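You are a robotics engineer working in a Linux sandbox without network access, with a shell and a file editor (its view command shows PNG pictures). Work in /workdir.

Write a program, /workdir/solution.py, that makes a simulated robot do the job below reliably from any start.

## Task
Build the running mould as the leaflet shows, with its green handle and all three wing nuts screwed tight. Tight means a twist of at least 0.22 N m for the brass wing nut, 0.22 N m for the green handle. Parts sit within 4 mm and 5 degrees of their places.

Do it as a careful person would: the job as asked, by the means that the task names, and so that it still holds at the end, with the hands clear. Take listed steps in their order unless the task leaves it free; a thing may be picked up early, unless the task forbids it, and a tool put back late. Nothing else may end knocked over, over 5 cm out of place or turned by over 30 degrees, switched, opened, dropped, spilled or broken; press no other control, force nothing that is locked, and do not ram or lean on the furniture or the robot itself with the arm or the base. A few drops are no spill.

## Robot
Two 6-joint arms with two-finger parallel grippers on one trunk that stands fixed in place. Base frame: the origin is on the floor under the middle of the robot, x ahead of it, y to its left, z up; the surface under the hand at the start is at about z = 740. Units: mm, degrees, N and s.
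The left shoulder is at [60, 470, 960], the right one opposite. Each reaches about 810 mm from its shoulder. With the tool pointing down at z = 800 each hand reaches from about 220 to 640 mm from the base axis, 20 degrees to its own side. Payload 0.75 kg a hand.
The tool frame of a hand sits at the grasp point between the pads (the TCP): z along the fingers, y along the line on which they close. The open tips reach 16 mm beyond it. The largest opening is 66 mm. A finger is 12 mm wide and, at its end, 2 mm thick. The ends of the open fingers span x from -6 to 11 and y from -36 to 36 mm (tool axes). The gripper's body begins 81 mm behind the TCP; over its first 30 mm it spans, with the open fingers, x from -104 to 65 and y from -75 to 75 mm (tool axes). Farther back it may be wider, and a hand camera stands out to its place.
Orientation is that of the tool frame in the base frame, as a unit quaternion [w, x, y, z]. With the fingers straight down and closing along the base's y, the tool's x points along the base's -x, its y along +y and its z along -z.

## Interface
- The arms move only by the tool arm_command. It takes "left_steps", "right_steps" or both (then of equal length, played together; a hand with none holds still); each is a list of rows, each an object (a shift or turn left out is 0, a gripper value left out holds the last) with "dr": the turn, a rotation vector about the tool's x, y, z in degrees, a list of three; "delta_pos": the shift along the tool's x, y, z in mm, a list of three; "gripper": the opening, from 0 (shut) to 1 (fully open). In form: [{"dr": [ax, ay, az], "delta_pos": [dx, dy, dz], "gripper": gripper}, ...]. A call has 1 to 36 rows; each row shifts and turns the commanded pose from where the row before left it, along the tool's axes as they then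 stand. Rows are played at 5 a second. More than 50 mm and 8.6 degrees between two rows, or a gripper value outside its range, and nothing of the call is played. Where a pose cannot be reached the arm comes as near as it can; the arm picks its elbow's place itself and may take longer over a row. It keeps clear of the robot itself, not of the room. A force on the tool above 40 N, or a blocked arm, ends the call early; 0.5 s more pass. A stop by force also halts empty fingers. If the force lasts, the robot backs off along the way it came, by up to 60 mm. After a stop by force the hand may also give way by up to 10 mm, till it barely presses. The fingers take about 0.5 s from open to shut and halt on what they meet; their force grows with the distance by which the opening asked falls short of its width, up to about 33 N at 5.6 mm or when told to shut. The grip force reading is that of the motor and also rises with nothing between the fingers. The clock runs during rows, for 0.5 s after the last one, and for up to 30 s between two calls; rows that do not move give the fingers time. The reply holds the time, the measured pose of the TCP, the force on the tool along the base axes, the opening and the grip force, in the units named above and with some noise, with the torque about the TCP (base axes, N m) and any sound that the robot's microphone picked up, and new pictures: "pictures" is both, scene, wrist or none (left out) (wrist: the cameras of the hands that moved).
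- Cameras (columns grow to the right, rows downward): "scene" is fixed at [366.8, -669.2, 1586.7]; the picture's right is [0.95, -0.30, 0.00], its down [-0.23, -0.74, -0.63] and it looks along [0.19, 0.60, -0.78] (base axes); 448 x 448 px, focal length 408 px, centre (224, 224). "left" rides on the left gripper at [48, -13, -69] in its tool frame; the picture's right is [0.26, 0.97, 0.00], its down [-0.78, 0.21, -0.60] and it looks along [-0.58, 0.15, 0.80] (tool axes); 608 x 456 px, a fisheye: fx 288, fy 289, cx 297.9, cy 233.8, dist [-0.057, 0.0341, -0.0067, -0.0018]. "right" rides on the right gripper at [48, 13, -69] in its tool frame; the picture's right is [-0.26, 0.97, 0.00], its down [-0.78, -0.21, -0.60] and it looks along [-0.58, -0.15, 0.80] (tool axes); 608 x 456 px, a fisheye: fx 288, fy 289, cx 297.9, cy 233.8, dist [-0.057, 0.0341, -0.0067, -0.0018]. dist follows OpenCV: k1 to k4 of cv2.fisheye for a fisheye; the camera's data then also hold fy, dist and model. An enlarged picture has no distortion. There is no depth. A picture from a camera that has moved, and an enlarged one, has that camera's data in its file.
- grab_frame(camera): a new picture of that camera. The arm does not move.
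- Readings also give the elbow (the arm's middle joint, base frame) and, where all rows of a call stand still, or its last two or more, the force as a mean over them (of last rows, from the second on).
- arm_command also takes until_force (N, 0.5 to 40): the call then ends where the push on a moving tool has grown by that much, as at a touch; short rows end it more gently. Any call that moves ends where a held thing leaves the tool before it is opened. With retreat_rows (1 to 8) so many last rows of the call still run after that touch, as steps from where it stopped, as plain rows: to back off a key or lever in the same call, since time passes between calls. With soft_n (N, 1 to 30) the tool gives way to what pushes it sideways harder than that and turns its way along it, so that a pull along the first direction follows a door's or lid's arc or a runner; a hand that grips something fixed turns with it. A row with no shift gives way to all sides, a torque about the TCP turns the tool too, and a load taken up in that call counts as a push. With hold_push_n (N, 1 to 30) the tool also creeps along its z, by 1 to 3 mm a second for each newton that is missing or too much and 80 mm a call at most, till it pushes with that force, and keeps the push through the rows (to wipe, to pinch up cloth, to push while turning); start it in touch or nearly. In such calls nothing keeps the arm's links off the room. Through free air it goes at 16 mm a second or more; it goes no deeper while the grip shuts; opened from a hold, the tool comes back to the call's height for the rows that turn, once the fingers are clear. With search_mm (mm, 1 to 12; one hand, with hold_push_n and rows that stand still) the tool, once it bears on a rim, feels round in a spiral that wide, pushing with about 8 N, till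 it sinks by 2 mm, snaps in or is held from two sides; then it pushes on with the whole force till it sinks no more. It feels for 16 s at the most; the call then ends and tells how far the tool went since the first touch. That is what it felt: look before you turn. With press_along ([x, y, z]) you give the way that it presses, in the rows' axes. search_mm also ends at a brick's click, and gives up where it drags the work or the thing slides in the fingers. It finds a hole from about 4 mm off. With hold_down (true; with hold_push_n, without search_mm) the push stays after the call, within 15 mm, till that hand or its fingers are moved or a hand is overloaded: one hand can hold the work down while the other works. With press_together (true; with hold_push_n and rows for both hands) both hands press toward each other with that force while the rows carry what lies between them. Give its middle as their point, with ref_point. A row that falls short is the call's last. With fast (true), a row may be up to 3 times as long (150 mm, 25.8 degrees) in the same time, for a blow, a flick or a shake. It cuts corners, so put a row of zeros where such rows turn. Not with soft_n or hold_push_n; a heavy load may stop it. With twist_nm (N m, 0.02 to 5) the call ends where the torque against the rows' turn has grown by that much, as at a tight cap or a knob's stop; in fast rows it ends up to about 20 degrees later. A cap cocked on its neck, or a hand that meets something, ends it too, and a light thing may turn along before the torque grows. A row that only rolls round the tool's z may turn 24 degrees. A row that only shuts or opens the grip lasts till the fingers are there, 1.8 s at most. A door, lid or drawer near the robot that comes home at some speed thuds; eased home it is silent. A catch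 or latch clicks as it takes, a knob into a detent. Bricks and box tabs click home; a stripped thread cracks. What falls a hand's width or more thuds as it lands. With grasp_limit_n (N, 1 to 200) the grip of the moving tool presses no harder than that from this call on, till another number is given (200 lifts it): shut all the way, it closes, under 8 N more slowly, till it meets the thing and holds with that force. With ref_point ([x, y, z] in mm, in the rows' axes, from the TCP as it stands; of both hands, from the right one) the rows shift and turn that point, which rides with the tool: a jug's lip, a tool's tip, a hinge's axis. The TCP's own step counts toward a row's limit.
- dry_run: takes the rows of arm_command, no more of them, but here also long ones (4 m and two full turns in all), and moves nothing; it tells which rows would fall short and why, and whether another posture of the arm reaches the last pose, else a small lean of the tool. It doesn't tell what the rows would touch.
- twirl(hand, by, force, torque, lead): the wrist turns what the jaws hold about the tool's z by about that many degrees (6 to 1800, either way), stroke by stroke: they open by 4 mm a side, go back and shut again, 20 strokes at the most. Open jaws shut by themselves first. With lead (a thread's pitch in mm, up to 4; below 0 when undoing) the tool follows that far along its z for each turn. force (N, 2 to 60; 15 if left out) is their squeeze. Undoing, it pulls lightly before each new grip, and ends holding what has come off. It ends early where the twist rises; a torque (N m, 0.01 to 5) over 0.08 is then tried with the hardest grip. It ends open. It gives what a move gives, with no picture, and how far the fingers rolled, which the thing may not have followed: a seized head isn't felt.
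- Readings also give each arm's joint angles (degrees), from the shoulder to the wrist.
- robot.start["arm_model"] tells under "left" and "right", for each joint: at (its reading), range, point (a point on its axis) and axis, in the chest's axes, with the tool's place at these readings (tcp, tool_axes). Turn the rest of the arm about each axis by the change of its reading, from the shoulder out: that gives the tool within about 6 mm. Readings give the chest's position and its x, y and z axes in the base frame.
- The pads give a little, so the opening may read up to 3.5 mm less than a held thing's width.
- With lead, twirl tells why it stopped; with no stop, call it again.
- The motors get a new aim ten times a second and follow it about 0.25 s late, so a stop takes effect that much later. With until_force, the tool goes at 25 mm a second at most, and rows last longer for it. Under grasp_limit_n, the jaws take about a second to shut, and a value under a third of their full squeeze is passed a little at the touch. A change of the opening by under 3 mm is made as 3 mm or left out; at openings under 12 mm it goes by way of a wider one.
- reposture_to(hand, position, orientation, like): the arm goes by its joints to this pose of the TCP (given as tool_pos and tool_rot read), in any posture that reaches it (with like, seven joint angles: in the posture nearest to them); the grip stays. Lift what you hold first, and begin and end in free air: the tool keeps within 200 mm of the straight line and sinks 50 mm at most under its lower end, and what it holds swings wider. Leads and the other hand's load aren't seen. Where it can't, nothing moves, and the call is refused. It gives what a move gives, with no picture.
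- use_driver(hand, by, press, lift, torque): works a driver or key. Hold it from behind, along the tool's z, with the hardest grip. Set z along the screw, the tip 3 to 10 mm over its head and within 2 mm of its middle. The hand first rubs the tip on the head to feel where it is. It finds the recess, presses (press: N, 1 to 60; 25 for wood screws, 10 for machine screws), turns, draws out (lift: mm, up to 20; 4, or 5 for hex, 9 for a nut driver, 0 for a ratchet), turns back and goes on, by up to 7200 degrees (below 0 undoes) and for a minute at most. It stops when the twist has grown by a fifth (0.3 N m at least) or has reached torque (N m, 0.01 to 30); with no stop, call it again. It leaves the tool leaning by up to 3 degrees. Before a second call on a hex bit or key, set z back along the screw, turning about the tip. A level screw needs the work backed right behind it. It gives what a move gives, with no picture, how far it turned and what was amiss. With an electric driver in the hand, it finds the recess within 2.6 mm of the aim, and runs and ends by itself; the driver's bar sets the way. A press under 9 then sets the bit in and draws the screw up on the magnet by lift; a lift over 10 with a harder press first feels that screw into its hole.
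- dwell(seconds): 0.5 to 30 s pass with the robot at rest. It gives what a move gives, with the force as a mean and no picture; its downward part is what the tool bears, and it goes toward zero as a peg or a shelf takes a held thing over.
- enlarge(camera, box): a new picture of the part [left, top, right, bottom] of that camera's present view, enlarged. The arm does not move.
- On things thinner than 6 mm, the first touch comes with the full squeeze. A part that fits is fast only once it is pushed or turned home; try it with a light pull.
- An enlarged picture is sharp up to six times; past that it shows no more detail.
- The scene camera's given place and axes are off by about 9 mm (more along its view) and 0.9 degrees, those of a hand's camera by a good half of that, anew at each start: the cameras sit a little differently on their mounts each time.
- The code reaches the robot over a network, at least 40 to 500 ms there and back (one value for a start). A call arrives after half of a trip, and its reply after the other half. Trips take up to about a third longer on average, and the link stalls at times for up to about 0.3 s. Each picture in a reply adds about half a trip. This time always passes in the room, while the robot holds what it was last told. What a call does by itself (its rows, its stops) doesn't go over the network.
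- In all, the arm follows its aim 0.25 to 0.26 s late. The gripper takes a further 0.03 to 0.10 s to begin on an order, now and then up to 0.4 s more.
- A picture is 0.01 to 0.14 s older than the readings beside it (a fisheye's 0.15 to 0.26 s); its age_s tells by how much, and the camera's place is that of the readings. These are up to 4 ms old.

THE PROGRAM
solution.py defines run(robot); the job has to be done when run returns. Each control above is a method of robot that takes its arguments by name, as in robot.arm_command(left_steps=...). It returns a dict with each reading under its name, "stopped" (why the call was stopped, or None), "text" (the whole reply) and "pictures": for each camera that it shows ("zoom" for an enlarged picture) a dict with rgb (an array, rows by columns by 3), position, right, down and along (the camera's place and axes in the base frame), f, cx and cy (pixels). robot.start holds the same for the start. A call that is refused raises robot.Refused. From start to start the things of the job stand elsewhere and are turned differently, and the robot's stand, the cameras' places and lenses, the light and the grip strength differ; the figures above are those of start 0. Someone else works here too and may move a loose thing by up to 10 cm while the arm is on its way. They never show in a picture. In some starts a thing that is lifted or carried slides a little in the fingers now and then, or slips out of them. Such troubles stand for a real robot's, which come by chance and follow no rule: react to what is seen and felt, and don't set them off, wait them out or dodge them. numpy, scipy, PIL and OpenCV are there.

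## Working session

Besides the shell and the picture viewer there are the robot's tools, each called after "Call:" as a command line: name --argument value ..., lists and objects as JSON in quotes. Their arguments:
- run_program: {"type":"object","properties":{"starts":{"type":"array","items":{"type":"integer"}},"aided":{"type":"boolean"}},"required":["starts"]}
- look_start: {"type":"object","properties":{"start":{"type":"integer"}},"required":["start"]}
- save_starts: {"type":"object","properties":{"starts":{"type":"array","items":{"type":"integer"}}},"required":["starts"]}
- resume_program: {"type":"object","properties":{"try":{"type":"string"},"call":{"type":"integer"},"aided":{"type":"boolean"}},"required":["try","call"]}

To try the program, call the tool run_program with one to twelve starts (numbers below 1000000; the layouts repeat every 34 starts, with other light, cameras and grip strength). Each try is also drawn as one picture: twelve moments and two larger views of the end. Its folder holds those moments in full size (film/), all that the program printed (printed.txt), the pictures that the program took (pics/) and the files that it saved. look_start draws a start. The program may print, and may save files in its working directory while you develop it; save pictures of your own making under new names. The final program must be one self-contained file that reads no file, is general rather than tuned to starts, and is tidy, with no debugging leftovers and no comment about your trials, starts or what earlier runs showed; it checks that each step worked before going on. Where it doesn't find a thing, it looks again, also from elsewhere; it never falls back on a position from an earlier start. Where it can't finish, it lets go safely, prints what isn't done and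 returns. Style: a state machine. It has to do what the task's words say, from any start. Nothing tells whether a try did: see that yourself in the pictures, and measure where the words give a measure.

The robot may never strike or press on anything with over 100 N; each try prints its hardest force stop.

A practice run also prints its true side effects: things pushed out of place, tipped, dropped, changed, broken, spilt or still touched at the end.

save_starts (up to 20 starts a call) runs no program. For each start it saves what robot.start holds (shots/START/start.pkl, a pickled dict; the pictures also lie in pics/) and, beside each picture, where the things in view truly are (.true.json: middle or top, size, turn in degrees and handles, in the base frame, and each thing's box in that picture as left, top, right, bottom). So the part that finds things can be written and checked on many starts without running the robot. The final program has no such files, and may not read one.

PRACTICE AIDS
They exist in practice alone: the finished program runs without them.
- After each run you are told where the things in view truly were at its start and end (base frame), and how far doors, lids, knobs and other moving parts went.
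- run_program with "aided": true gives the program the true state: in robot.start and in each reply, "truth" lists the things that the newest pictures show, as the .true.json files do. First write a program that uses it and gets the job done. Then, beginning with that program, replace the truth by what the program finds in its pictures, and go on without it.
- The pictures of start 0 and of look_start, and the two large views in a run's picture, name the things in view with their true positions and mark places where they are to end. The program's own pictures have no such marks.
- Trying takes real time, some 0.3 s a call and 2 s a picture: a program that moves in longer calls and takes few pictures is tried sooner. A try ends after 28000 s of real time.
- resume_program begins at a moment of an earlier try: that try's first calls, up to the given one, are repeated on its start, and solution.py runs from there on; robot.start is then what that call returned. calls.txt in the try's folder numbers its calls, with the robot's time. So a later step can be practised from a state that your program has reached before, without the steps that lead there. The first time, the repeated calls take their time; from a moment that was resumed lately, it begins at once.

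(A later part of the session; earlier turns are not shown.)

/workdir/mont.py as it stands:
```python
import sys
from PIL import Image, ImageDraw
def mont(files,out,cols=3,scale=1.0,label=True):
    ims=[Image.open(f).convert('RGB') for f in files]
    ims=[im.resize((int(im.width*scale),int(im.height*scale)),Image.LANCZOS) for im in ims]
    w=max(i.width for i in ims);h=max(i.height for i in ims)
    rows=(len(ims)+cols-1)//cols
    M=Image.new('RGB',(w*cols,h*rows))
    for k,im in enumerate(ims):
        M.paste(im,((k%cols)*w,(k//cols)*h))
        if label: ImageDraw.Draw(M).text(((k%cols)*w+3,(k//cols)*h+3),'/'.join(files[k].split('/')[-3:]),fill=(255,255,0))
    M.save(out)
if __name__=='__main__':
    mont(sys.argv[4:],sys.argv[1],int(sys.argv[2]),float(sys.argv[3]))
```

```bash
cd /workdir; ls shots/1 shots/1/pics; python3 mont.py tmp/a.png 4 1 $(for i in 0 1 2 3 4 5 6 7 8 9 10 11; do echo shots/$i/pics/000_scene.png; done)
python3 - <<'EOF'
import json,pickle
for s in range(34):
    d=pickle.load(open(f'shots/{s}/start.pkl','rb'))
    T={}
    seen=[]
    for c in ['scene','left','right']:
        for t in json.load(open(f'shots/{s}/pics/000_{c}.true.json'))['things']:
            k=(t['name'],tuple(t['centre']))
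            if k not in T: T[k]=t
    print(s,d['left_tool_pos'],d['right_tool_pos'],d['chest position'],d['pictures']['scene']['position'])
    print('   ',' | '.join(f"{t['name'].split()[-1]} {[int(v) for v in t['centre']]} y{int(t['yaw'])} t{t['tilt']}" for t in T.values()))
EOF
```

```text
shots/1:
pics
start.pkl

shots/1/pics:
000_left.json
000_left.png
000_left.true.json
000_right.json
000_right.png
000_right.true.json
000_scene.json
000_scene.png
000_scene.true.json
0 [343.7, 81.9, 1038.8] [298.5, -190.2, 1081.1] [-0.0, 0.1, 960.1] [ 366.8 -669.2 1586.7]
    slipper [542, 8, 791] y-57 t0 | stock [481, 213, 791] y-78 t0 | template [455, 308, 789] y-93 t0 | brace [476, -281, 746] y84 t0 | brace [578, -306, 746] y95 t0 | handle [621, -153, 757] y7 t77 | nut [362, 53, 748] y-103 t90 | nut [365, -423, 748] y-66 t90 | nut [673, -384, 748] y-175 t90 | rest [456, 308, 781] y-93 t0
1 [340.4, 94.6, 968.2] [390.0, -256.0, 1042.4] [0.1, -0.1, 960.1] [-671.7  864.6 1959.7]
    slipper [345, 26, 791] y-105 t0 | stock [528, 226, 791] y-70 t0 | template [361, 394, 789] y-90 t0 | brace [539, 54, 746] y-177 t0 | brace [575, -387, 746] y-139 t0 | handle [433, -220, 757] y34 t77 | nut [313, -314, 748] y58 t90 | nut [575, -80, 748] y-159 t90 | nut [477, -60, 748] y-60 t90 | rest [362, 394, 781] y-90 t0
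2 [346.3, 68.3, 966.7] [358.1, -214.5, 1035.3] [-0.0, -0.1, 959.9] [-609.2 1135.6 1977.3]
    slipper [444, 45, 791] y-127 t0 | stock [412, 215, 791] y-77 t0 | template [461, 485, 752] y-55 t90 | brace [417, -272, 746] y78 t0 | brace [259, -369, 746] y86 t0 | handle [584, -313, 757] y69 t77 | nut [288, -104, 748] y34 t90 | nut [603, -433, 748] y-72 t90 | nut [350, -393, 748] y94 t90 | rest [571, 349, 781] y-76 t0 | leaflet [776, 17, 873] y-86 t0
3 [347.3, 61.9, 1028.6] [355.4, -219.4, 1035.4] [-0.0, 0.0, 959.9] [ 203.4  847.4 1438.8]
    slipper [386, 17, 791] y76 t0 | stock [596, 116, 791] y-118 t0 | template [625, 407, 748] y168 t79 | brace [616, -127, 746] y118 t0 | brace [588, -460, 746] y127 t0 | handle [434, -368, 757] y63 t77 | nut [442, -301, 748] y-173 t90 | nut [363, -382, 748] y-8 t90 | nut [461, -242, 748] y-119 t90 | rest [581, 295, 781] y-104 t0
4 [286.6, 37.4, 1037.1] [401.0, -243.9, 1005.5] [0.1, -0.1, 959.9] [ 268.   753.6 1460.9]
    slipper [526, -266, 791] y1 t0 | stock [414, 195, 791] y-98 t0 | template [556, 410, 744] y-113 t69 | brace [406, -102, 746] y-100 t0 | brace [535, 17, 746] y64 t0 | handle [489, -527, 757] y-25 t77 | nut [443, -348, 748] y163 t90 | nut [782, -396, 748] y-5 t90 | nut [525, -163, 748] y-39 t90 | rest [488, 300, 781] y-90 t0
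5 [351.5, 23.4, 966.1] [391.8, -317.2, 1000.4] [-0.1, -0.0, 960.0] [ -80.8  567.6 1925.6]
    slipper [493, -69, 791] y-99 t0 | stock [456, 145, 791] y-96 t0 | template [512, 243, 750] y-51 t59 | brace [391, -113, 746] y98 t0 | brace [608, -266, 746] y79 t0 | handle [534, -385, 757] y114 t77 | nut [268, -137, 748] y-46 t90 | nut [301, -199, 748] y-174 t90 | nut [396, -398, 748] y76 t90 | rest [412, 275, 781] y-77 t0
6 [280.1, 72.0, 1047.5] [354.8, -220.1, 991.0] [0.0, 0.0, 959.9] [ 208.8  809.8 1745.8]
    slipper [535, 0, 791] y-33 t0 | stock [586, 239, 791] y-109 t0 | template [454, 182, 744] y-98 t69 | brace [679, -314, 746] y-81 t0 | brace [480, -204, 746] y2 t0 | handle [551, -424, 757] y-122 t77 | nut [418, -343, 748] y139 t90 | nut [372, -112, 748] y62 t90 | nut [546, -148, 748] y-159 t90 | rest [488, 350, 781] y-90 t0
7 [345.2, 74.7, 1013.9] [407.7, -274.9, 1049.6] [-0.0, 0.0, 960.1] [-901.5 1094.1 2227.8]
    slipper [348, -49, 791] y105 t0 | stock [438, 118, 791] y-88 t0 | template [435, 271, 744] y87 t69 | brace [704, -329, 746] y-84 t0 | brace [348, -336, 746] y106 t0 | handle [613, -456, 757] y-7 t77 | nut [455, -374, 748] y24 t90 | nut [439, -215, 748] y81 t90 | nut [465, -36, 748] y27 t90 | rest [488, 350, 781] y-90 t0
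8 [395.2, 131.4, 967.6] [364.4, -202.5, 989.9] [-0.2, -0.0, 959.9] [-203.3  681.1 1798.3]
    slipper [429, 26, 791] y-3 t0 | stock [406, 275, 791] y-75 t0 | template [578, 372, 752] y-74 t90 | brace [245, -174, 746] y73 t0 | brace [425, -292, 746] y-173 t0 | handle [370, -456, 757] y-171 t77 | nut [380, -174, 748] y20 t90 | nut [226, -388, 748] y-108 t90 | nut [448, -368, 748] y110 t90 | rest [385, 390, 781] y-78 t0 | leaflet [759, 24, 873] y-90 t0
9 [313.2, 165.4, 1046.8] [323.0, -718.6, 989.2] [0.1, 0.0, 959.9] [ 242.5 -668.7 1842.3]
    slipper [479, 119, 791] y81 t0 | stock [466, 302, 791] y-87 t0 | template [621, 569, 752] y110 t90 | brace [670, -104, 746] y74 t0 | brace [719, -243, 746] y0 t0 | handle [610, -414, 757] y-3 t77 | nut [388, -186, 748] y1 t90 | nut [465, -114, 748] y63 t90 | nut [601, -307, 748] y-25 t90
10 [351.3, 19.1, 966.1] [378.2, -330.9, 1067.4] [-0.2, -0.1, 960.0] [ 188.6 -155.3 1909.4]
    slipper [514, -24, 791] y149 t0 | stock [455, 151, 791] y-98 t0 | template [534, 405, 784] y18 t6 | brace [336, -31, 746] y103 t0 | brace [525, -459, 746] y-88 t0 | handle [386, -239, 757] y-77 t77 | nut [309, -432, 748] y93 t90 | nut [742, -287, 748] y30 t90 | nut [409, -316, 748] y-72 t90 | rest [497, 361, 781] y-109 t0 | leaflet [780, -26, 873] y-95 t0
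11 [391.0, 146.5, 968.1] [321.3, -147.2, 1015.7] [0.1, 0.1, 960.0] [ 216.1  871.8 1385.1]
    slipper [437, -50, 791] y62 t0 | stock [478, 421, 791] y-93 t0 | template [373, 251, 744] y-160 t69 | brace [539, 197, 746] y-33 t0 | brace [653, -207, 746] y13 t0 | handle [297, -167, 757] y98 t77 | nut [294, -61, 748] y72 t90 | nut [469, -289, 748] y-2 t90 | nut [579, -48, 748] y178 t90 | leaflet [769, 169, 873] y-97 t0 | rest [438, 500, 781] y-90 t0
12 [342.1, 84.5, 967.4] [429.4, -310.9, 1014.9] [-0.1, -0.0, 959.9] [ -26.5  408.5 1691.4]
    slipper [521, 88, 791] y17 t0 | stock [506, 200, 791] y-91 t0 | template [512, 388, 783] y-30 t6 | brace [392, -102, 746] y-124 t0 | brace [378, -391, 746] y-84 t0 | handle [589, -265, 757] y100 t77 | nut [310, -279, 748] y180 t90 | nut [275, -441, 748] y-4 t90 | nut [501, -274, 748] y144 t90 | rest [459, 332, 781] y-95 t0
13 [287.4, 33.3, 1056.9] [435.2, -416.6, 1055.7] [-0.1, 0.0, 960.1] [  27.   699.2 1892.1]
    slipper [434, -39, 791] y177 t0 | stock [534, 129, 791] y-126 t0 | template [626, 369, 744] y-99 t69 | brace [609, -95, 746] y-93 t0 | brace [515, -384, 746] y110 t0 | handle [389, -276, 757] y180 t77 | nut [466, -225, 748] y-99 t90 | nut [419, -116, 748] y147 t90 | nut [413, -498, 748] y-149 t90
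14 [389.7, 148.3, 967.4] [396.6, -213.3, 1017.6] [0.0, -0.1, 960.0] [ 191.1   -6.4 1913.7]
    slipper [440, 43, 791] y-173 t0 | stock [432, 160, 791] y-98 t0 | template [350, 431, 744] y-93 t69 | brace [470, -325, 746] y-180 t0 | brace [250, -136, 746] y-92 t0 | handle [348, -52, 757] y-17 t77 | nut [447, -235, 748] y-89 t90 | nut [486, -503, 748] y156 t90 | nut [559, -194, 748] y72 t90 | rest [388, 350, 781] y-90 t0 | leaflet [748, -58, 873] y-93 t0
15 [354.7, 286.8, 990.6] [284.1, -45.3, 1043.3] [0.1, -0.0, 960.1] [ 196.   363.  1878.8]
    slipper [542, 156, 791] y119 t0 | stock [429, 347, 791] y-86 t0 | template [494, 551, 744] y-109 t69 | brace [358, -371, 746] y-128 t0 | brace [290, 60, 746] y-113 t0 | handle [465, -126, 757] y6 t77 | nut [438, -240, 748] y174 t90 | nut [621, -111, 748] y89 t90 | nut [420, 1, 748] y106 t90 | rest [437, 450, 781] y-90 t0
16 [335.6, 109.7, 998.5] [311.0, -167.6, 1062.3] [0.0, -0.1, 960.0] [ -99.1 1055.2 2183.1]
    slipper [515, 81, 791] y1 t0 | stock [494, 254, 791] y-108 t0 | template [440, 503, 744] y-86 t69 | brace [623, -72, 746] y69 t0 | brace [566, -250, 746] y-29 t0 | handle [401, -64, 757] y-65 t77 | nut [717, -245, 748] y42 t90 | nut [378, -245, 748] y113 t90 | nut [373, -316, 748] y-88 t90 | rest [492, 397, 781] y-120 t0
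17 [263.7, 121.3, 1091.5] [357.5, -216.5, 1008.9] [-0.1, -0.2, 960.0] [ 264.2  721.8 1579.3]
    slipper [437, 91, 791] y-179 t0 | stock [464, 263, 791] y-95 t0 | template [352, 389, 757] y-8 t82 | brace [231, -289, 746] y100 t0 | brace [509, -278, 746] y34 t0 | handle [564, -419, 757] y63 t77 | nut [477, -384, 748] y85 t90 | nut [369, -352, 748] y68 t90 | nut [428, -114, 748] y76 t90
18 [285.3, 46.9, 1046.1] [431.5, -340.5, 1061.8] [-0.1, 0.0, 960.1] [   9.7 -589.5 1994.6]
    slipper [495, -4, 791] y-104 t0 | stock [462, 187, 791] y-99 t0 | template [478, 549, 752] y-119 t90 | brace [376, -63, 746] y82 t0 | brace [522, -269, 746] y84 t0 | handle [672, -332, 757] y-48 t77 | nut [581, -315, 748] y-132 t90 | nut [388, -248, 748] y100 t90 | nut [388, -346, 748] y-27 t90
19 [378.9, 175.1, 968.6] [378.3, -175.3, 991.7] [-0.2, -0.0, 959.9] [-125.9  933.7 2229.9]
    slipper [487, 86, 791] y-171 t0 | stock [377, 186, 791] y-81 t0 | template [619, 284, 775] y85 t180 | brace [442, -228, 746] y153 t0 | brace [304, -25, 746] y87 t0 | handle [675, -326, 757] y157 t77 | nut [357, -52, 748] y75 t90 | nut [600, -37, 748] y-28 t90 | nut [409, -392, 748] y90 t90 | rest [548, 385, 781] y-78 t0 | leaflet [776, 54, 873] y-87 t0
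20 [337.7, 104.0, 1039.2] [355.8, -218.4, 1008.7] [-0.1, -0.0, 960.0] [ 213.7  676.7 1496.1]
    slipper [417, 62, 791] y-90 t0 | stock [519, 322, 791] y-86 t0 | template [509, 272, 744] y-86 t69 | brace [562, 92, 746] y68 t0 | brace [520, -148, 746] y175 t0 | handle [311, -261, 757] y-2 t77 | nut [328, -360, 748] y7 t90 | nut [330, -162, 748] y26 t90 | nut [453, -273, 748] y127 t90 | rest [438, 450, 781] y-90 t0
21 [286.1, 40.8, 1036.6] [320.6, -314.3, 1029.1] [0.1, 0.0, 959.9] [-231.5  620.6 2039. ]
    slipper [578, -63, 791] y-102 t0 | stock [482, 128, 791] y-87 t0 | template [443, 428, 748] y-119 t79 | brace [341, -112, 746] y-127 t0 | brace [489, -300, 746] y-31 t0 | handle [336, -340, 757] y-82 t77 | nut [257, -455, 748] y104 t90 | nut [553, -407, 748] y-117 t90 | nut [539, -468, 748] y-152 t90 | rest [469, 312, 781] y-65 t0
22 [342.9, 86.7, 993.9] [372.6, -283.5, 1078.8] [0.1, -0.1, 960.1] [-205.6  392.1 1417.7]
    slipper [322, -175, 791] y94 t0 | stock [585, 89, 791] y-66 t0 | template [565, 261, 789] y-52 t0 | brace [405, -418, 746] y152 t0 | brace [603, -84, 746] y51 t0 | handle [619, -391, 757] y148 t77 | nut [531, -221, 748] y-38 t90 | nut [493, -301, 748] y-149 t90 | nut [647, -264, 748] y130 t90 | rest [566, 262, 781] y-52 t0
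23 [316.7, 158.4, 1068.0] [370.6, -192.0, 1022.4] [0.3, -0.2, 959.9] [ 292.1 -501.7 1622.5]
    slipper [429, 30, 791] y-70 t0 | stock [424, 222, 791] y-87 t0 | template [506, 464, 744] y-92 t69 | brace [606, 56, 746] y64 t0 | brace [494, -287, 746] y-157 t0 | handle [534, -162, 757] y40 t77 | nut [411, -159, 748] y79 t90 | nut [306, -276, 748] y120 t90 | nut [602, -80, 748] y-31 t90 | rest [488, 350, 781] y-90 t0
24 [353.2, 223.5, 1046.2] [332.7, -117.8, 1016.1] [0.2, -0.2, 959.8] [ -48.9 -663.4 1970.9]
    slipper [487, 96, 791] y-54 t0 | stock [397, 322, 791] y-123 t0 | template [406, 565, 744] y-91 t69 | brace [531, -239, 746] y-175 t0 | brace [274, 23, 746] y-92 t0 | handle [322, -298, 757] y-122 t77 | nut [477, -387, 748] y78 t90 | nut [449, -101, 748] y-22 t90 | nut [435, -172, 748] y-25 t90 | rest [388, 450, 781] y-90 t0
25 [341.6, 90.2, 1020.4] [409.3, -258.7, 1032.9] [-0.0, 0.1, 960.0] [  34.9 1013.5 1634.8]
    slipper [470, -7, 791] y-28 t0 | stock [519, 141, 791] y-104 t0 | template [398, 373, 783] y-33 t9 | brace [447, -196, 746] y-37 t0 | brace [335, -437, 746] y-53 t0 | handle [595, -163, 757] y156 t77 | nut [669, -350, 748] y-159 t90 | nut [461, -402, 748] y-44 t90 | nut [275, -207, 748] y-34 t90 | rest [363, 315, 781] y-100 t0 | leaflet [768, -80, 873] y-96 t0
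26 [349.6, 41.9, 966.3] [373.7, -294.9, 1035.0] [0.2, 0.0, 960.3] [ 232.4 -718.2 1686.1]
    slipper [437, -67, 791] y122 t0 | stock [517, 100, 791] y-93 t0 | template [476, 317, 785] y-94 t13 | brace [691, -446, 746] y-88 t0 | brace [498, -456, 746] y-64 t0 | handle [485, -254, 757] y81 t77 | nut [386, -238, 748] y123 t90 | nut [333, -421, 748] y173 t90 | nut [614, -161, 748] y-74 t90 | rest [567, 310, 781] y-94 t0
27 [348.8, 53.7, 993.5] [415.6, -392.0, 991.9] [-0.1, 0.0, 959.8] [-813.9 1097.3 2056.2]
    slipper [478, 112, 791] y177 t0 | stock [453, 180, 791] y-95 t0 | template [492, -77, 744] y166 t69 | brace [327, -114, 746] y-80 t0 | brace [537, -308, 746] y-11 t0 | handle [550, -230, 757] y134 t77 | nut [352, -287, 748] y121 t90 | nut [369, -468, 748] y101 t90 | nut [309, -376, 748] y61 t90 | rest [438, 300, 781] y-90 t0
28 [351.7, -0.1, 965.6] [419.3, -378.9, 1007.8] [-0.1, -0.1, 959.9] [-160.  -841.6 1839.3]
    slipper [386, 15, 791] y160 t0 | stock [543, 128, 791] y-90 t0 | template [395, 190, 744] y102 t69 | brace [505, -190, 746] y111 t0 | brace [507, -489, 746] y-162 t0 | handle [627, -236, 757] y97 t77 | nut [337, -296, 748] y116 t90 | nut [657, -337, 748] y-140 t90 | nut [396, -299, 748] y55 t90 | rest [401, 281, 781] y-64 t0 | leaflet [781, -17, 873] y-88 t0
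29 [338.9, 245.3, 1063.6] [346.5, -61.5, 1009.7] [0.0, -0.2, 960.1] [ 224.5 -552.1 1707.9]
    slipper [527, 140, 791] y15 t0 | stock [535, 279, 791] y-82 t0 | template [490, 354, 750] y-89 t59 | brace [587, -368, 746] y23 t0 | brace [483, -266, 746] y5 t0 | handle [645, -224, 757] y97 t77 | nut [336, 40, 748] y42 t90 | nut [502, -26, 748] y126 t90 | nut [414, -24, 748] y-148 t90 | rest [487, 403, 781] y-89 t0
30 [261.4, 125.7, 1093.4] [328.8, -127.8, 1041.0] [0.1, -0.1, 960.2] [-700.7 1055.7 1930.5]
    slipper [394, 6, 791] y-95 t0 | stock [437, 271, 791] y-105 t0 | template [371, 573, 775] y-85 t180 | brace [488, -8, 746] y75 t0 | brace [441, -329, 746] y82 t0 | handle [590, -104, 757] y155 t77 | nut [274, 94, 748] y-157 t90 | nut [330, -77, 748] y82 t90 | nut [288, -342, 748] y110 t90
31 [406.4, 272.2, 1023.6] [281.2, -617.6, 1053.9] [0.1, 0.2, 959.9] [ 126.8  689.2 2047.2]
    slipper [452, 268, 791] y87 t0 | stock [435, 461, 791] y-77 t0 | template [644, 348, 744] y-170 t69 | brace [485, 8, 746] y-97 t0 | brace [372, -10, 746] y-108 t0 | handle [649, -55, 757] y-74 t77 | nut [446, -203, 748] y57 t90 | nut [588, -34, 748] y-47 t90 | nut [526, -182, 748] y74 t90 | rest [488, 550, 781] y-90 t0 | leaflet [808, 209, 873] y-89 t0
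32 [352.5, 5.5, 965.5] [270.0, -381.5, 993.4] [-0.0, -0.0, 960.1] [-388.7  768.5 2122. ]
    slipper [505, -218, 791] y-23 t0 | stock [526, 181, 791] y-100 t0 | template [371, 220, 744] y-86 t69 | brace [418, 3, 746] y-115 t0 | brace [372, -448, 746] y131 t0 | handle [684, -506, 757] y7 t77 | nut [587, -371, 748] y11 t90 | nut [520, 10, 748] y-49 t90 | nut [517, -513, 748] y80 t90 | rest [417, 305, 781] y-85 t0 | leaflet [760, -110, 873] y-86 t0
33 [350.8, 33.0, 966.5] [376.5, -287.8, 1079.1] [0.1, 0.2, 959.9] [-155.3 -739.4 1941. ]
    slipper [468, 26, 791] y123 t0 | stock [514, 199, 791] y-91 t0 | template [430, 424, 752] y-122 t90 | brace [508, -244, 746] y2 t0 | brace [550, -419, 746] y-79 t0 | handle [525, -184, 757] y169 t77 | nut [366, -299, 748] y18 t90 | nut [389, -406, 748] y173 t90 | nut [329, -416, 748] y50 t90 | rest [570, 330, 781] y-51 t0 | leaflet [757, -123, 873] y-82 t0
```

View /workdir/tmp/a.png

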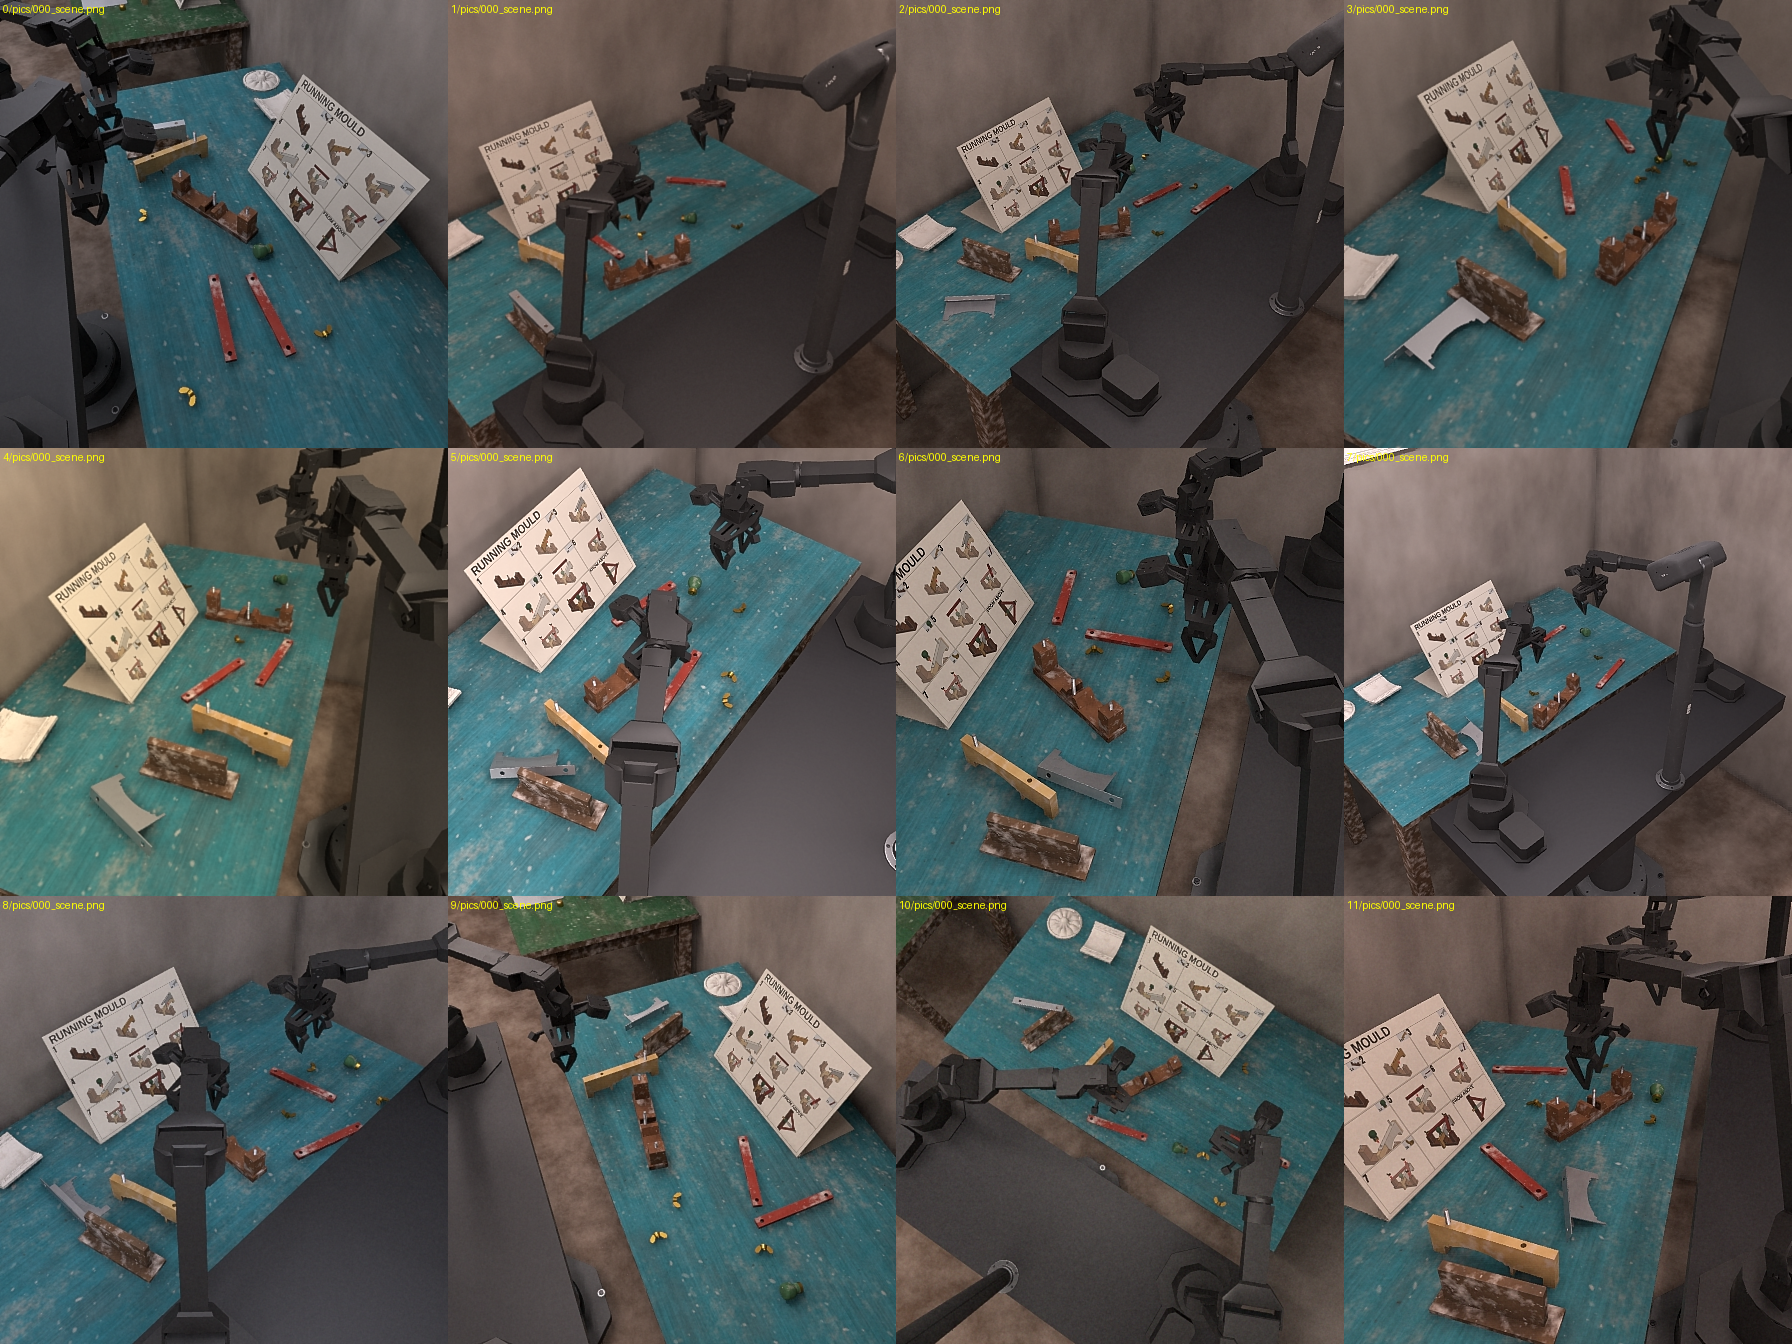

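```bash
cd /workdir; python3 mont.py tmp/a.png 4 1 $(for i in 12 13 14 15 16 17 18 19 20 21 22 23; do echo shots/$i/pics/000_scene.png; done); python3 mont.py tmp/b.png 4 1 $(for i in 24 25 26 27 28 29 30 31 32 33; do echo shots/$i/pics/000_scene.png; done)
```

```text
(no output)
```

View /workdir/tmp/a.png

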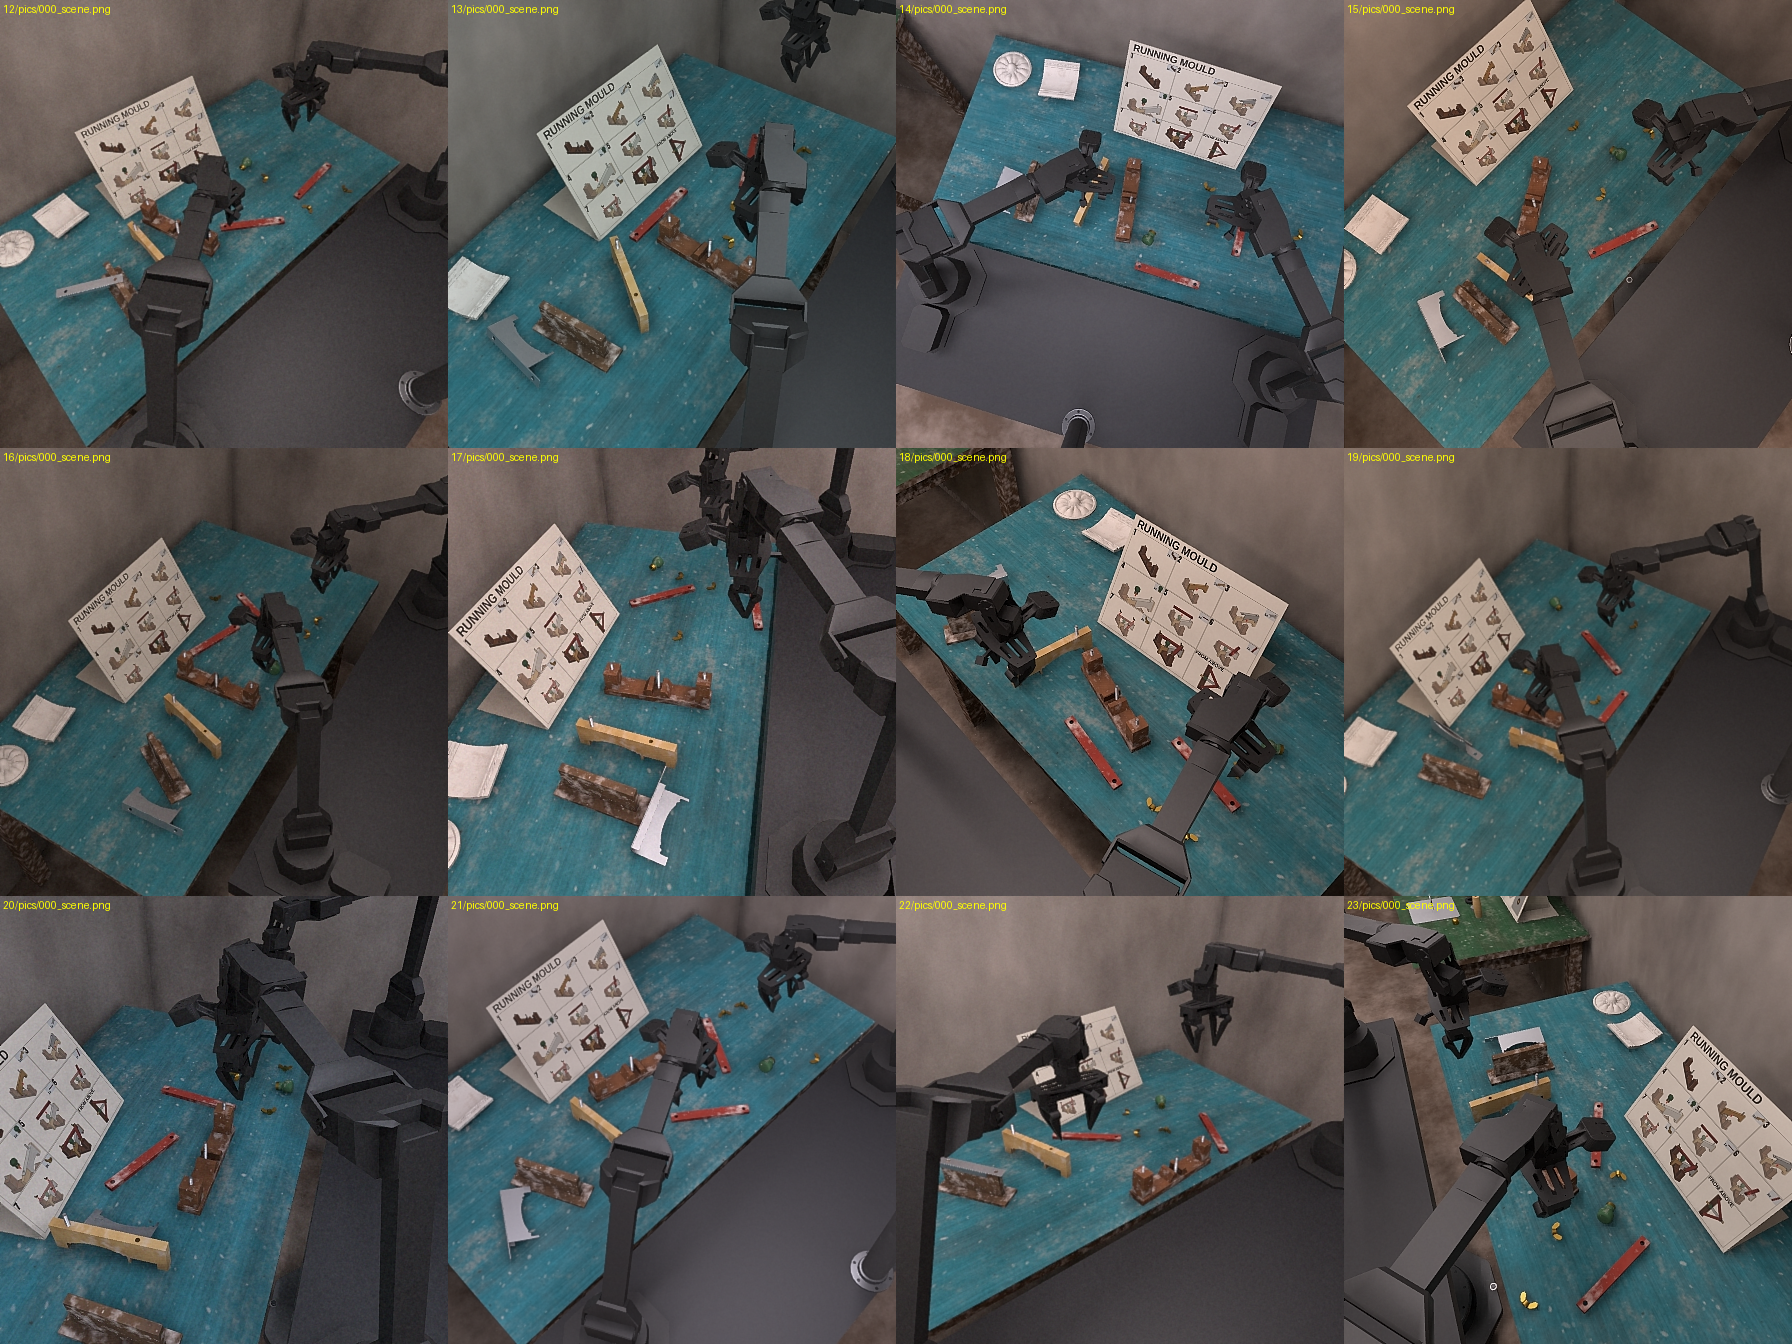

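View /workdir/tmp/b.png

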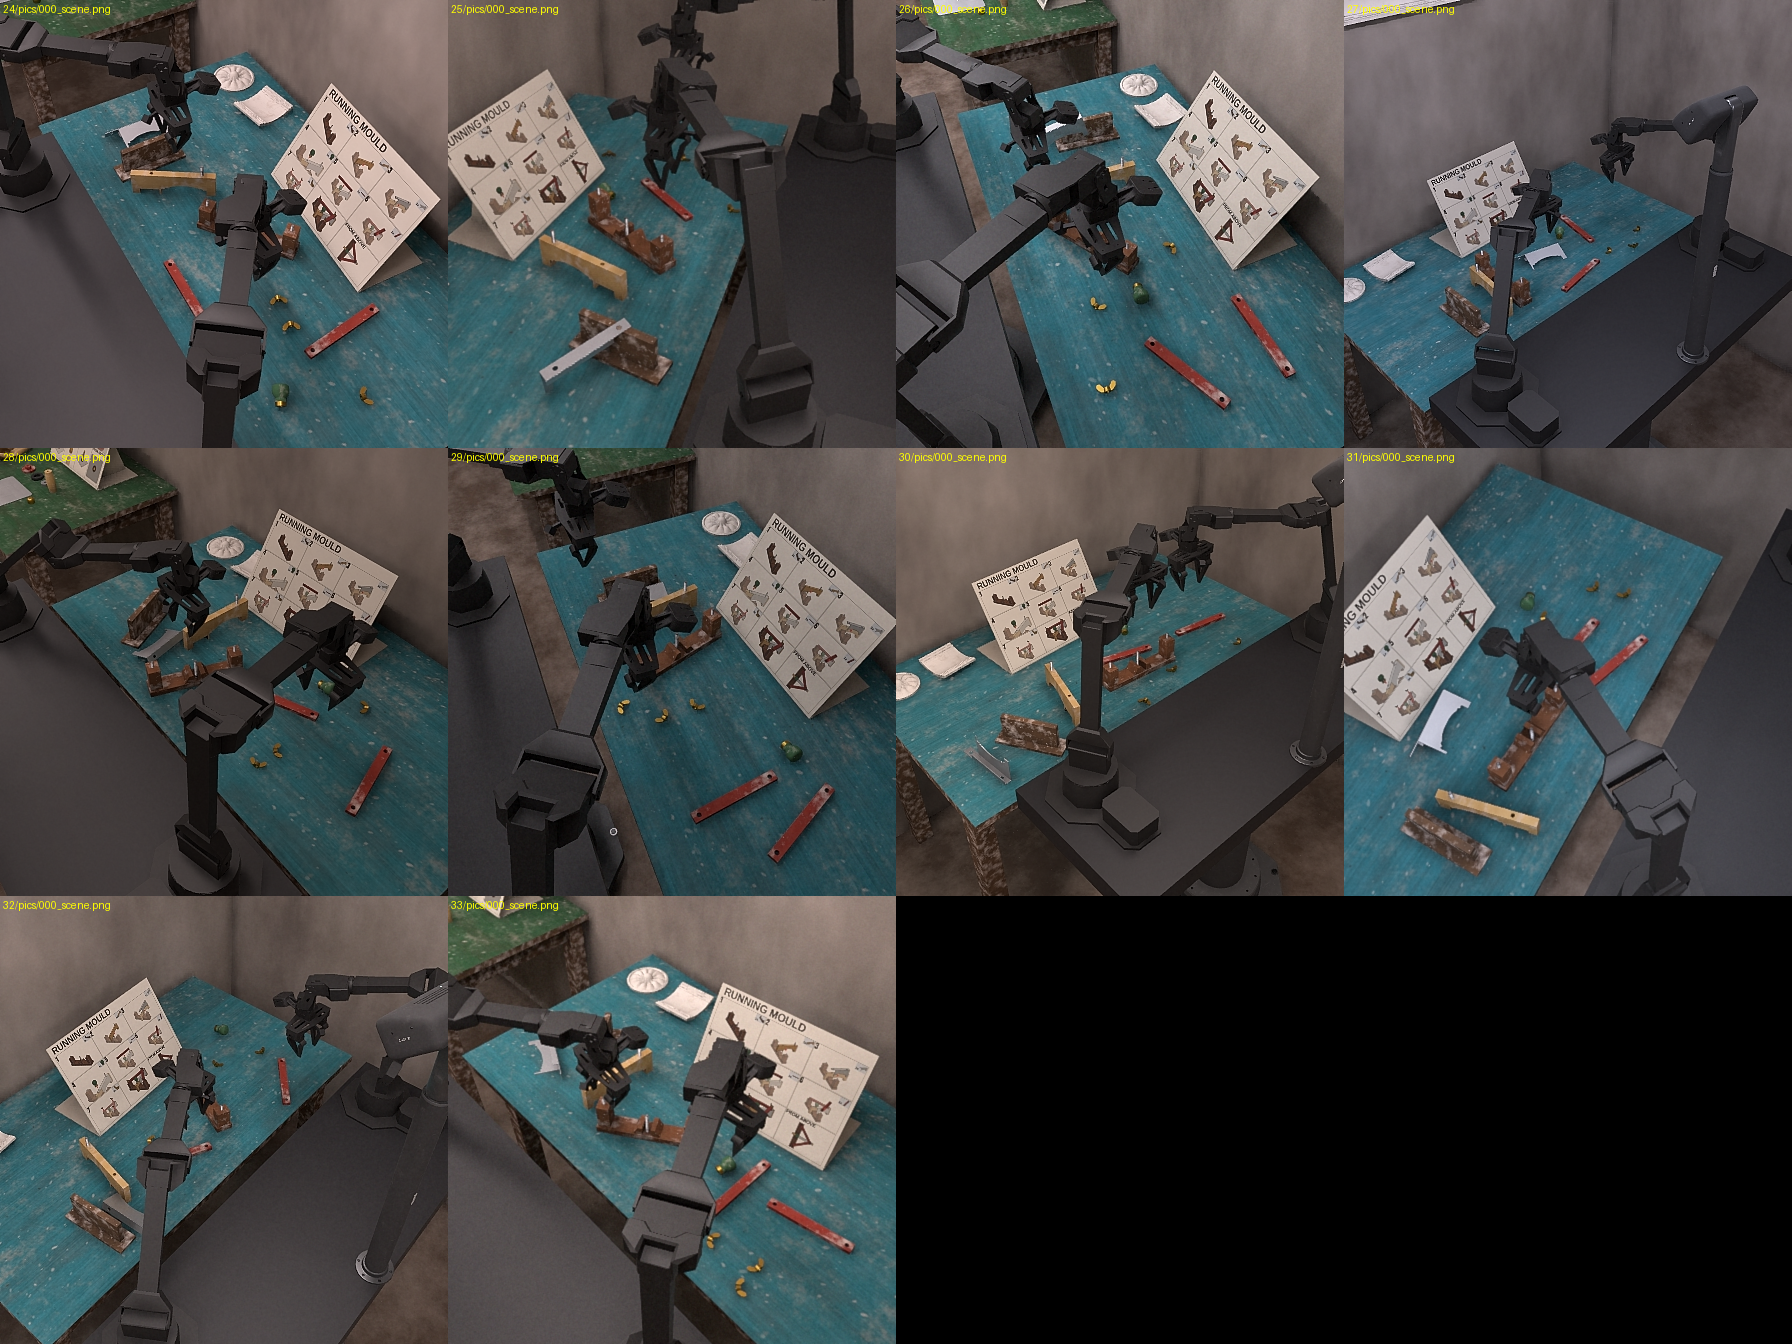

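```bash
cd /workdir; which gcc g++ cc clang; python3 --version; python3 -c "
import importlib
for m in ['torch','numba','matplotlib','sklearn','mujoco','skimage']:
    try: importlib.import_module(m); print(m,'yes')
    except Exception as e: print(m,'no')"
mkdir -p src; cat > src/kin0.py <<'EOF'
import numpy as np
from scipy.spatial.transform import Rotation as Rot
def rx(a):
    c,s=np.cos(np.radians(a)),np.sin(np.radians(a)); return np.array([[1,0,0],[0,c,-s],[0,s,c]])
def ry(a):
    c,s=np.cos(np.radians(a)),np.sin(np.radians(a)); return np.array([[c,0,s],[0,1,0],[-s,0,c]])
def rz(a):
    c,s=np.cos(np.radians(a)),np.sin(np.radians(a)); return np.array([[c,-s,0],[s,c,0],[0,0,1]])
def pose(R=None,p=None):
    T=np.eye(4)
    if R is not None: T[:3,:3]=R
    if p is not None: T[:3,3]=p
    return T
def inv(T): return pose(T[:3,:3].T,-T[:3,:3].T@T[:3,3])
def rvec(R): return np.degrees(Rot.from_matrix(R).as_rotvec())
def rmat(v): return Rot.from_rotvec(np.radians(v)).as_matrix()
SIDE={'left':-1,'right':1}
def fk(h,q):
    s=SIDE[h]; p=np.array([60,-470.*s,960])
    R=rz(s*q[0])@ry(q[1]); p=p+R@[59.55,0,300]
    R=R@ry(q[2]); p=p+R@[0,0,300]
    R=R@rz(s*q[3])@ry(q[4])@rz(s*q[5])
    return pose(R,p+R@[0,0,199.7])
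LIM=np.array([[-175,175],[-104,70],[2,178],[-175,175],[-105,126],[-175,175]],float)
def ik(h,T):
    s=SIDE[h]; w=T[:3,3]-T[:3,2]*199.7-[60,-470.*s,960]
    a=np.degrees(np.arctan2(w[1],w[0])); r=np.hypot(w[0],w[1]); d=np.hypot(r,w[2])
    L1=np.hypot(59.55,300); off=np.degrees(np.arctan2(59.55,300))
    c=(d*d-L1*L1-300**2)/(2*L1*300)
    if abs(c)>1: return []
    e=np.arccos(c); q2=np.degrees(np.arctan2(r,w[2])-np.arctan2(300*np.sin(e),L1+300*np.cos(e)))-off
    q3=np.degrees(e)+off
    M=(rz(a)@ry(q2+q3)).T@T[:3,:3]
    out=[]
    for g in (1,-1):
        q5=np.degrees(np.arctan2(g*np.hypot(M[0,2],M[1,2]),M[2,2]))
        q4=np.degrees(np.arctan2(g*M[1,2],g*M[0,2])); q6=np.degrees(np.arctan2(g*M[2,1],-g*M[2,0]))
        q=np.array([s*a,q2,q3,s*q4,q5,s*q6])
        if np.all(q>=LIM[:,0]) and np.all(q<=LIM[:,1]): out.append(q)
    return out
def tool(r,h):
    w,x,y,z=r[h+'_tool_rot']
    return pose(Rot.from_quat([x,y,z,w]).as_matrix(),r[h+'_tool_pos'])
def joints(r,h): return np.delete(np.array(r[h+'_joint angles'],float),2)
def campose(p): return pose(np.array([p['right'],p['down'],p['along']]).T,p['position'])
EOF
python3 - <<'EOF'
import sys,pickle; sys.path.insert(0,'src')
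from kin0 import *
np.set_printoptions(precision=2,suppress=True,linewidth=160)
for s in range(0,34,4):
    d=pickle.load(open(f'shots/{s}/start.pkl','rb'))
    for h in ['left','right']:
        T=tool(d,h); q=joints(d,h); F=fk(h,q); D=inv(F)@T
        C=inv(T)@campose(d['pictures'][h]); p=d['pictures'][h]
        print(s,h,D[:3,3],rvec(D[:3,:3]),ik(h,T)[0]-q, C[:3,3],rvec(C[:3,:3]),p['f'],p['fy'],p['cx'],p['cy'],p['dist'], d['pictures']['scene']['f'])
EOF
```

```text
Python 3.13.15
torch no
numba no
matplotlib no
sklearn no
mujoco yes
skimage no
0 left [-0.21 -0.17 -0.1 ] [ 0.   -0.05  0.03] [ 0.01  0.04 -0.09 -0.04  0.01 -0.03] [ 47.93 -13.4  -69.22] [-31.07 -24.01  72.41] 288.0 289.0 297.9 233.8 [-0.06  0.03 -0.01 -0.  ] 407.5
0 right [0.35 0.15 0.42] [ 0.08  0.09 -0.04] [0.05 0.05 0.02 0.01 0.05 0.01] [ 47.4   12.37 -69.55] [-25.64 -33.38 100.9 ] 288.0 289.0 297.9 233.8 [-0.06  0.03 -0.01 -0.  ] 407.5
4 left [-0.28  0.31 -0.25] [ 0.07 -0.01 -0.07] [-0.05 -0.09  0.1   0.02 -0.07  0.02] [ 47.68 -13.66 -69.35] [-31.22 -24.    72.41] 288.0 289.0 297.9 233.8 [-0.06  0.03 -0.01 -0.  ] 418.3
4 right [ 0.26  0.23 -0.34] [-0.03 -0.05 -0.03] [ 0.05 -0.06  0.02 -0.01 -0.02  0.02] [ 47.    12.35 -69.32] [-25.71 -33.41 100.79] 288.0 289.0 297.9 233.8 [-0.06  0.03 -0.01 -0.  ] 418.3
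8 left [-0.26  0.36 -0.34] [ 0.01 -0.03 -0.06] [-0.05 -0.04 -0.   -0.02  0.02  0.02] [ 46.7  -12.57 -69.48] [-31.22 -23.99  72.44] 288.0 289.0 297.9 233.8 [-0.06  0.03 -0.01 -0.  ] 550.8
8 right [-0.22 -0.18  0.53] [-0.03 -0.05  0.05] [-0.03 -0.01  0.12 -0.01 -0.16  0.02] [ 47.07  13.25 -69.72] [-25.67 -33.32 100.8 ] 288.0 289.0 297.9 233.8 [-0.06  0.03 -0.01 -0.  ] 550.8
12 left [ 0.27 -0.52 -0.27] [0.04 0.   0.06] [ 0.05  0.03 -0.1   0.03  0.04 -0.01] [ 48.64 -12.63 -69.47] [-31.23 -24.    72.37] 288.0 289.0 297.9 233.8 [-0.06  0.03 -0.01 -0.  ] 355.2
12 right [-0.3  -0.24 -0.38] [-0.08 -0.09  0.08] [-0.07 -0.05 -0.01  0.04 -0.06  0.01] [ 48.07  12.37 -69.53] [-25.71 -33.42 100.78] 288.0 289.0 297.9 233.8 [-0.06  0.03 -0.01 -0.  ] 355.2
16 left [-0.09  0.05  0.1 ] [-0.    0.01 -0.07] [-0.02  0.01  0.    0.01 -0.01  0.05] [ 48.22 -12.84 -69.27] [-31.12 -23.92  72.42] 288.0 289.0 297.9 233.8 [-0.06  0.03 -0.01 -0.  ] 615.4
16 right [-0.01  0.09 -0.08] [ 0.03 -0.03  0.07] [ 0.03  0.02 -0.04 -0.04  0.03  0.1 ] [ 47.73  12.13 -69.57] [-25.67 -33.3  100.86] 288.0 289.0 297.9 233.8 [-0.06  0.03 -0.01 -0.  ] 615.4
20 left [-0.04 -0.19  0.19] [-0.03 -0.05  0.03] [ 0.04  0.03 -0.01 -0.06 -0.02  0.  ] [ 47.42 -12.   -69.39] [-31.03 -24.12  72.42] 288.0 289.0 297.9 233.8 [-0.06  0.03 -0.01 -0.  ] 436.2
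20 right [-0.21  0.03 -0.12] [-0.04 -0.08  0.07] [-0.01 -0.02  0.01 -0.02 -0.07  0.07] [ 48.06  13.11 -69.43] [-25.6  -33.44 100.83] 288.0 289.0 297.9 233.8 [-0.06  0.03 -0.01 -0.  ] 436.2
24 left [ 0.12 -0.38 -0.12] [ 0.03 -0.08 -0.09] [ 0.07 -0.03  0.01 -0.02 -0.07  0.15] [ 47.29 -11.72 -69.32] [-31.15 -24.02  72.46] 288.0 289.0 297.9 233.8 [-0.06  0.03 -0.01 -0.  ] 603.6
24 right [-0.19  0.31 -0.1 ] [-0.05 -0.08  0.07] [ 0.02  0.01 -0.04 -0.03 -0.06  0.09] [ 48.12  12.97 -69.55] [-25.74 -33.35 100.74] 288.0 289.0 297.9 233.8 [-0.06  0.03 -0.01 -0.  ] 603.6
28 left [-0.16  0.1  -0.38] [ 0.13 -0.11  0.06] [-0.01 -0.25  0.39 -0.03 -0.3  -0.07] [ 48.33 -13.09 -69.5 ] [-31.08 -23.83  72.39] 288.0 289.0 297.9 233.8 [-0.06  0.03 -0.01 -0.  ] 548.8
28 right [-0.37 -0.04 -0.41] [-0.07 -0.09 -0.01] [-0.04 -0.01 -0.06  0.05 -0.03 -0.06] [ 48.05  12.47 -69.53] [-25.58 -33.41 100.78] 288.0 289.0 297.9 233.8 [-0.06  0.03 -0.01 -0.  ] 548.8
32 left [-0.17 -0.28 -0.55] [ 0.09 -0.05 -0.06] [ 0.    0.02 -0.14  0.    0.02  0.06] [ 48.1  -11.65 -69.4 ] [-31.14 -24.01  72.43] 288.0 289.0 297.9 233.8 [-0.06  0.03 -0.01 -0.  ] 615.4
32 right [ 0.04 -0.16  0.5 ] [0.01 0.03 0.05] [-0.03  0.02  0.08 -0.   -0.07  0.02] [ 48.03  13.01 -69.79] [-25.69 -33.42 100.82] 288.0 289.0 297.9 233.8 [-0.06  0.03 -0.01 -0.  ] 615.4which: no gcc in (/usr/local/sbin:/usr/local/bin:/usr/sbin:/usr/bin:/sbin:/bin)
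which: no g++ in (/usr/local/sbin:/usr/local/bin:/usr/sbin:/usr/bin:/sbin:/bin)
which: no cc in (/usr/local/sbin:/usr/local/bin:/usr/sbin:/usr/bin:/sbin:/bin)
which: no clang in (/usr/local/sbin:/usr/local/bin:/usr/sbin:/usr/bin:/sbin:/bin)
```

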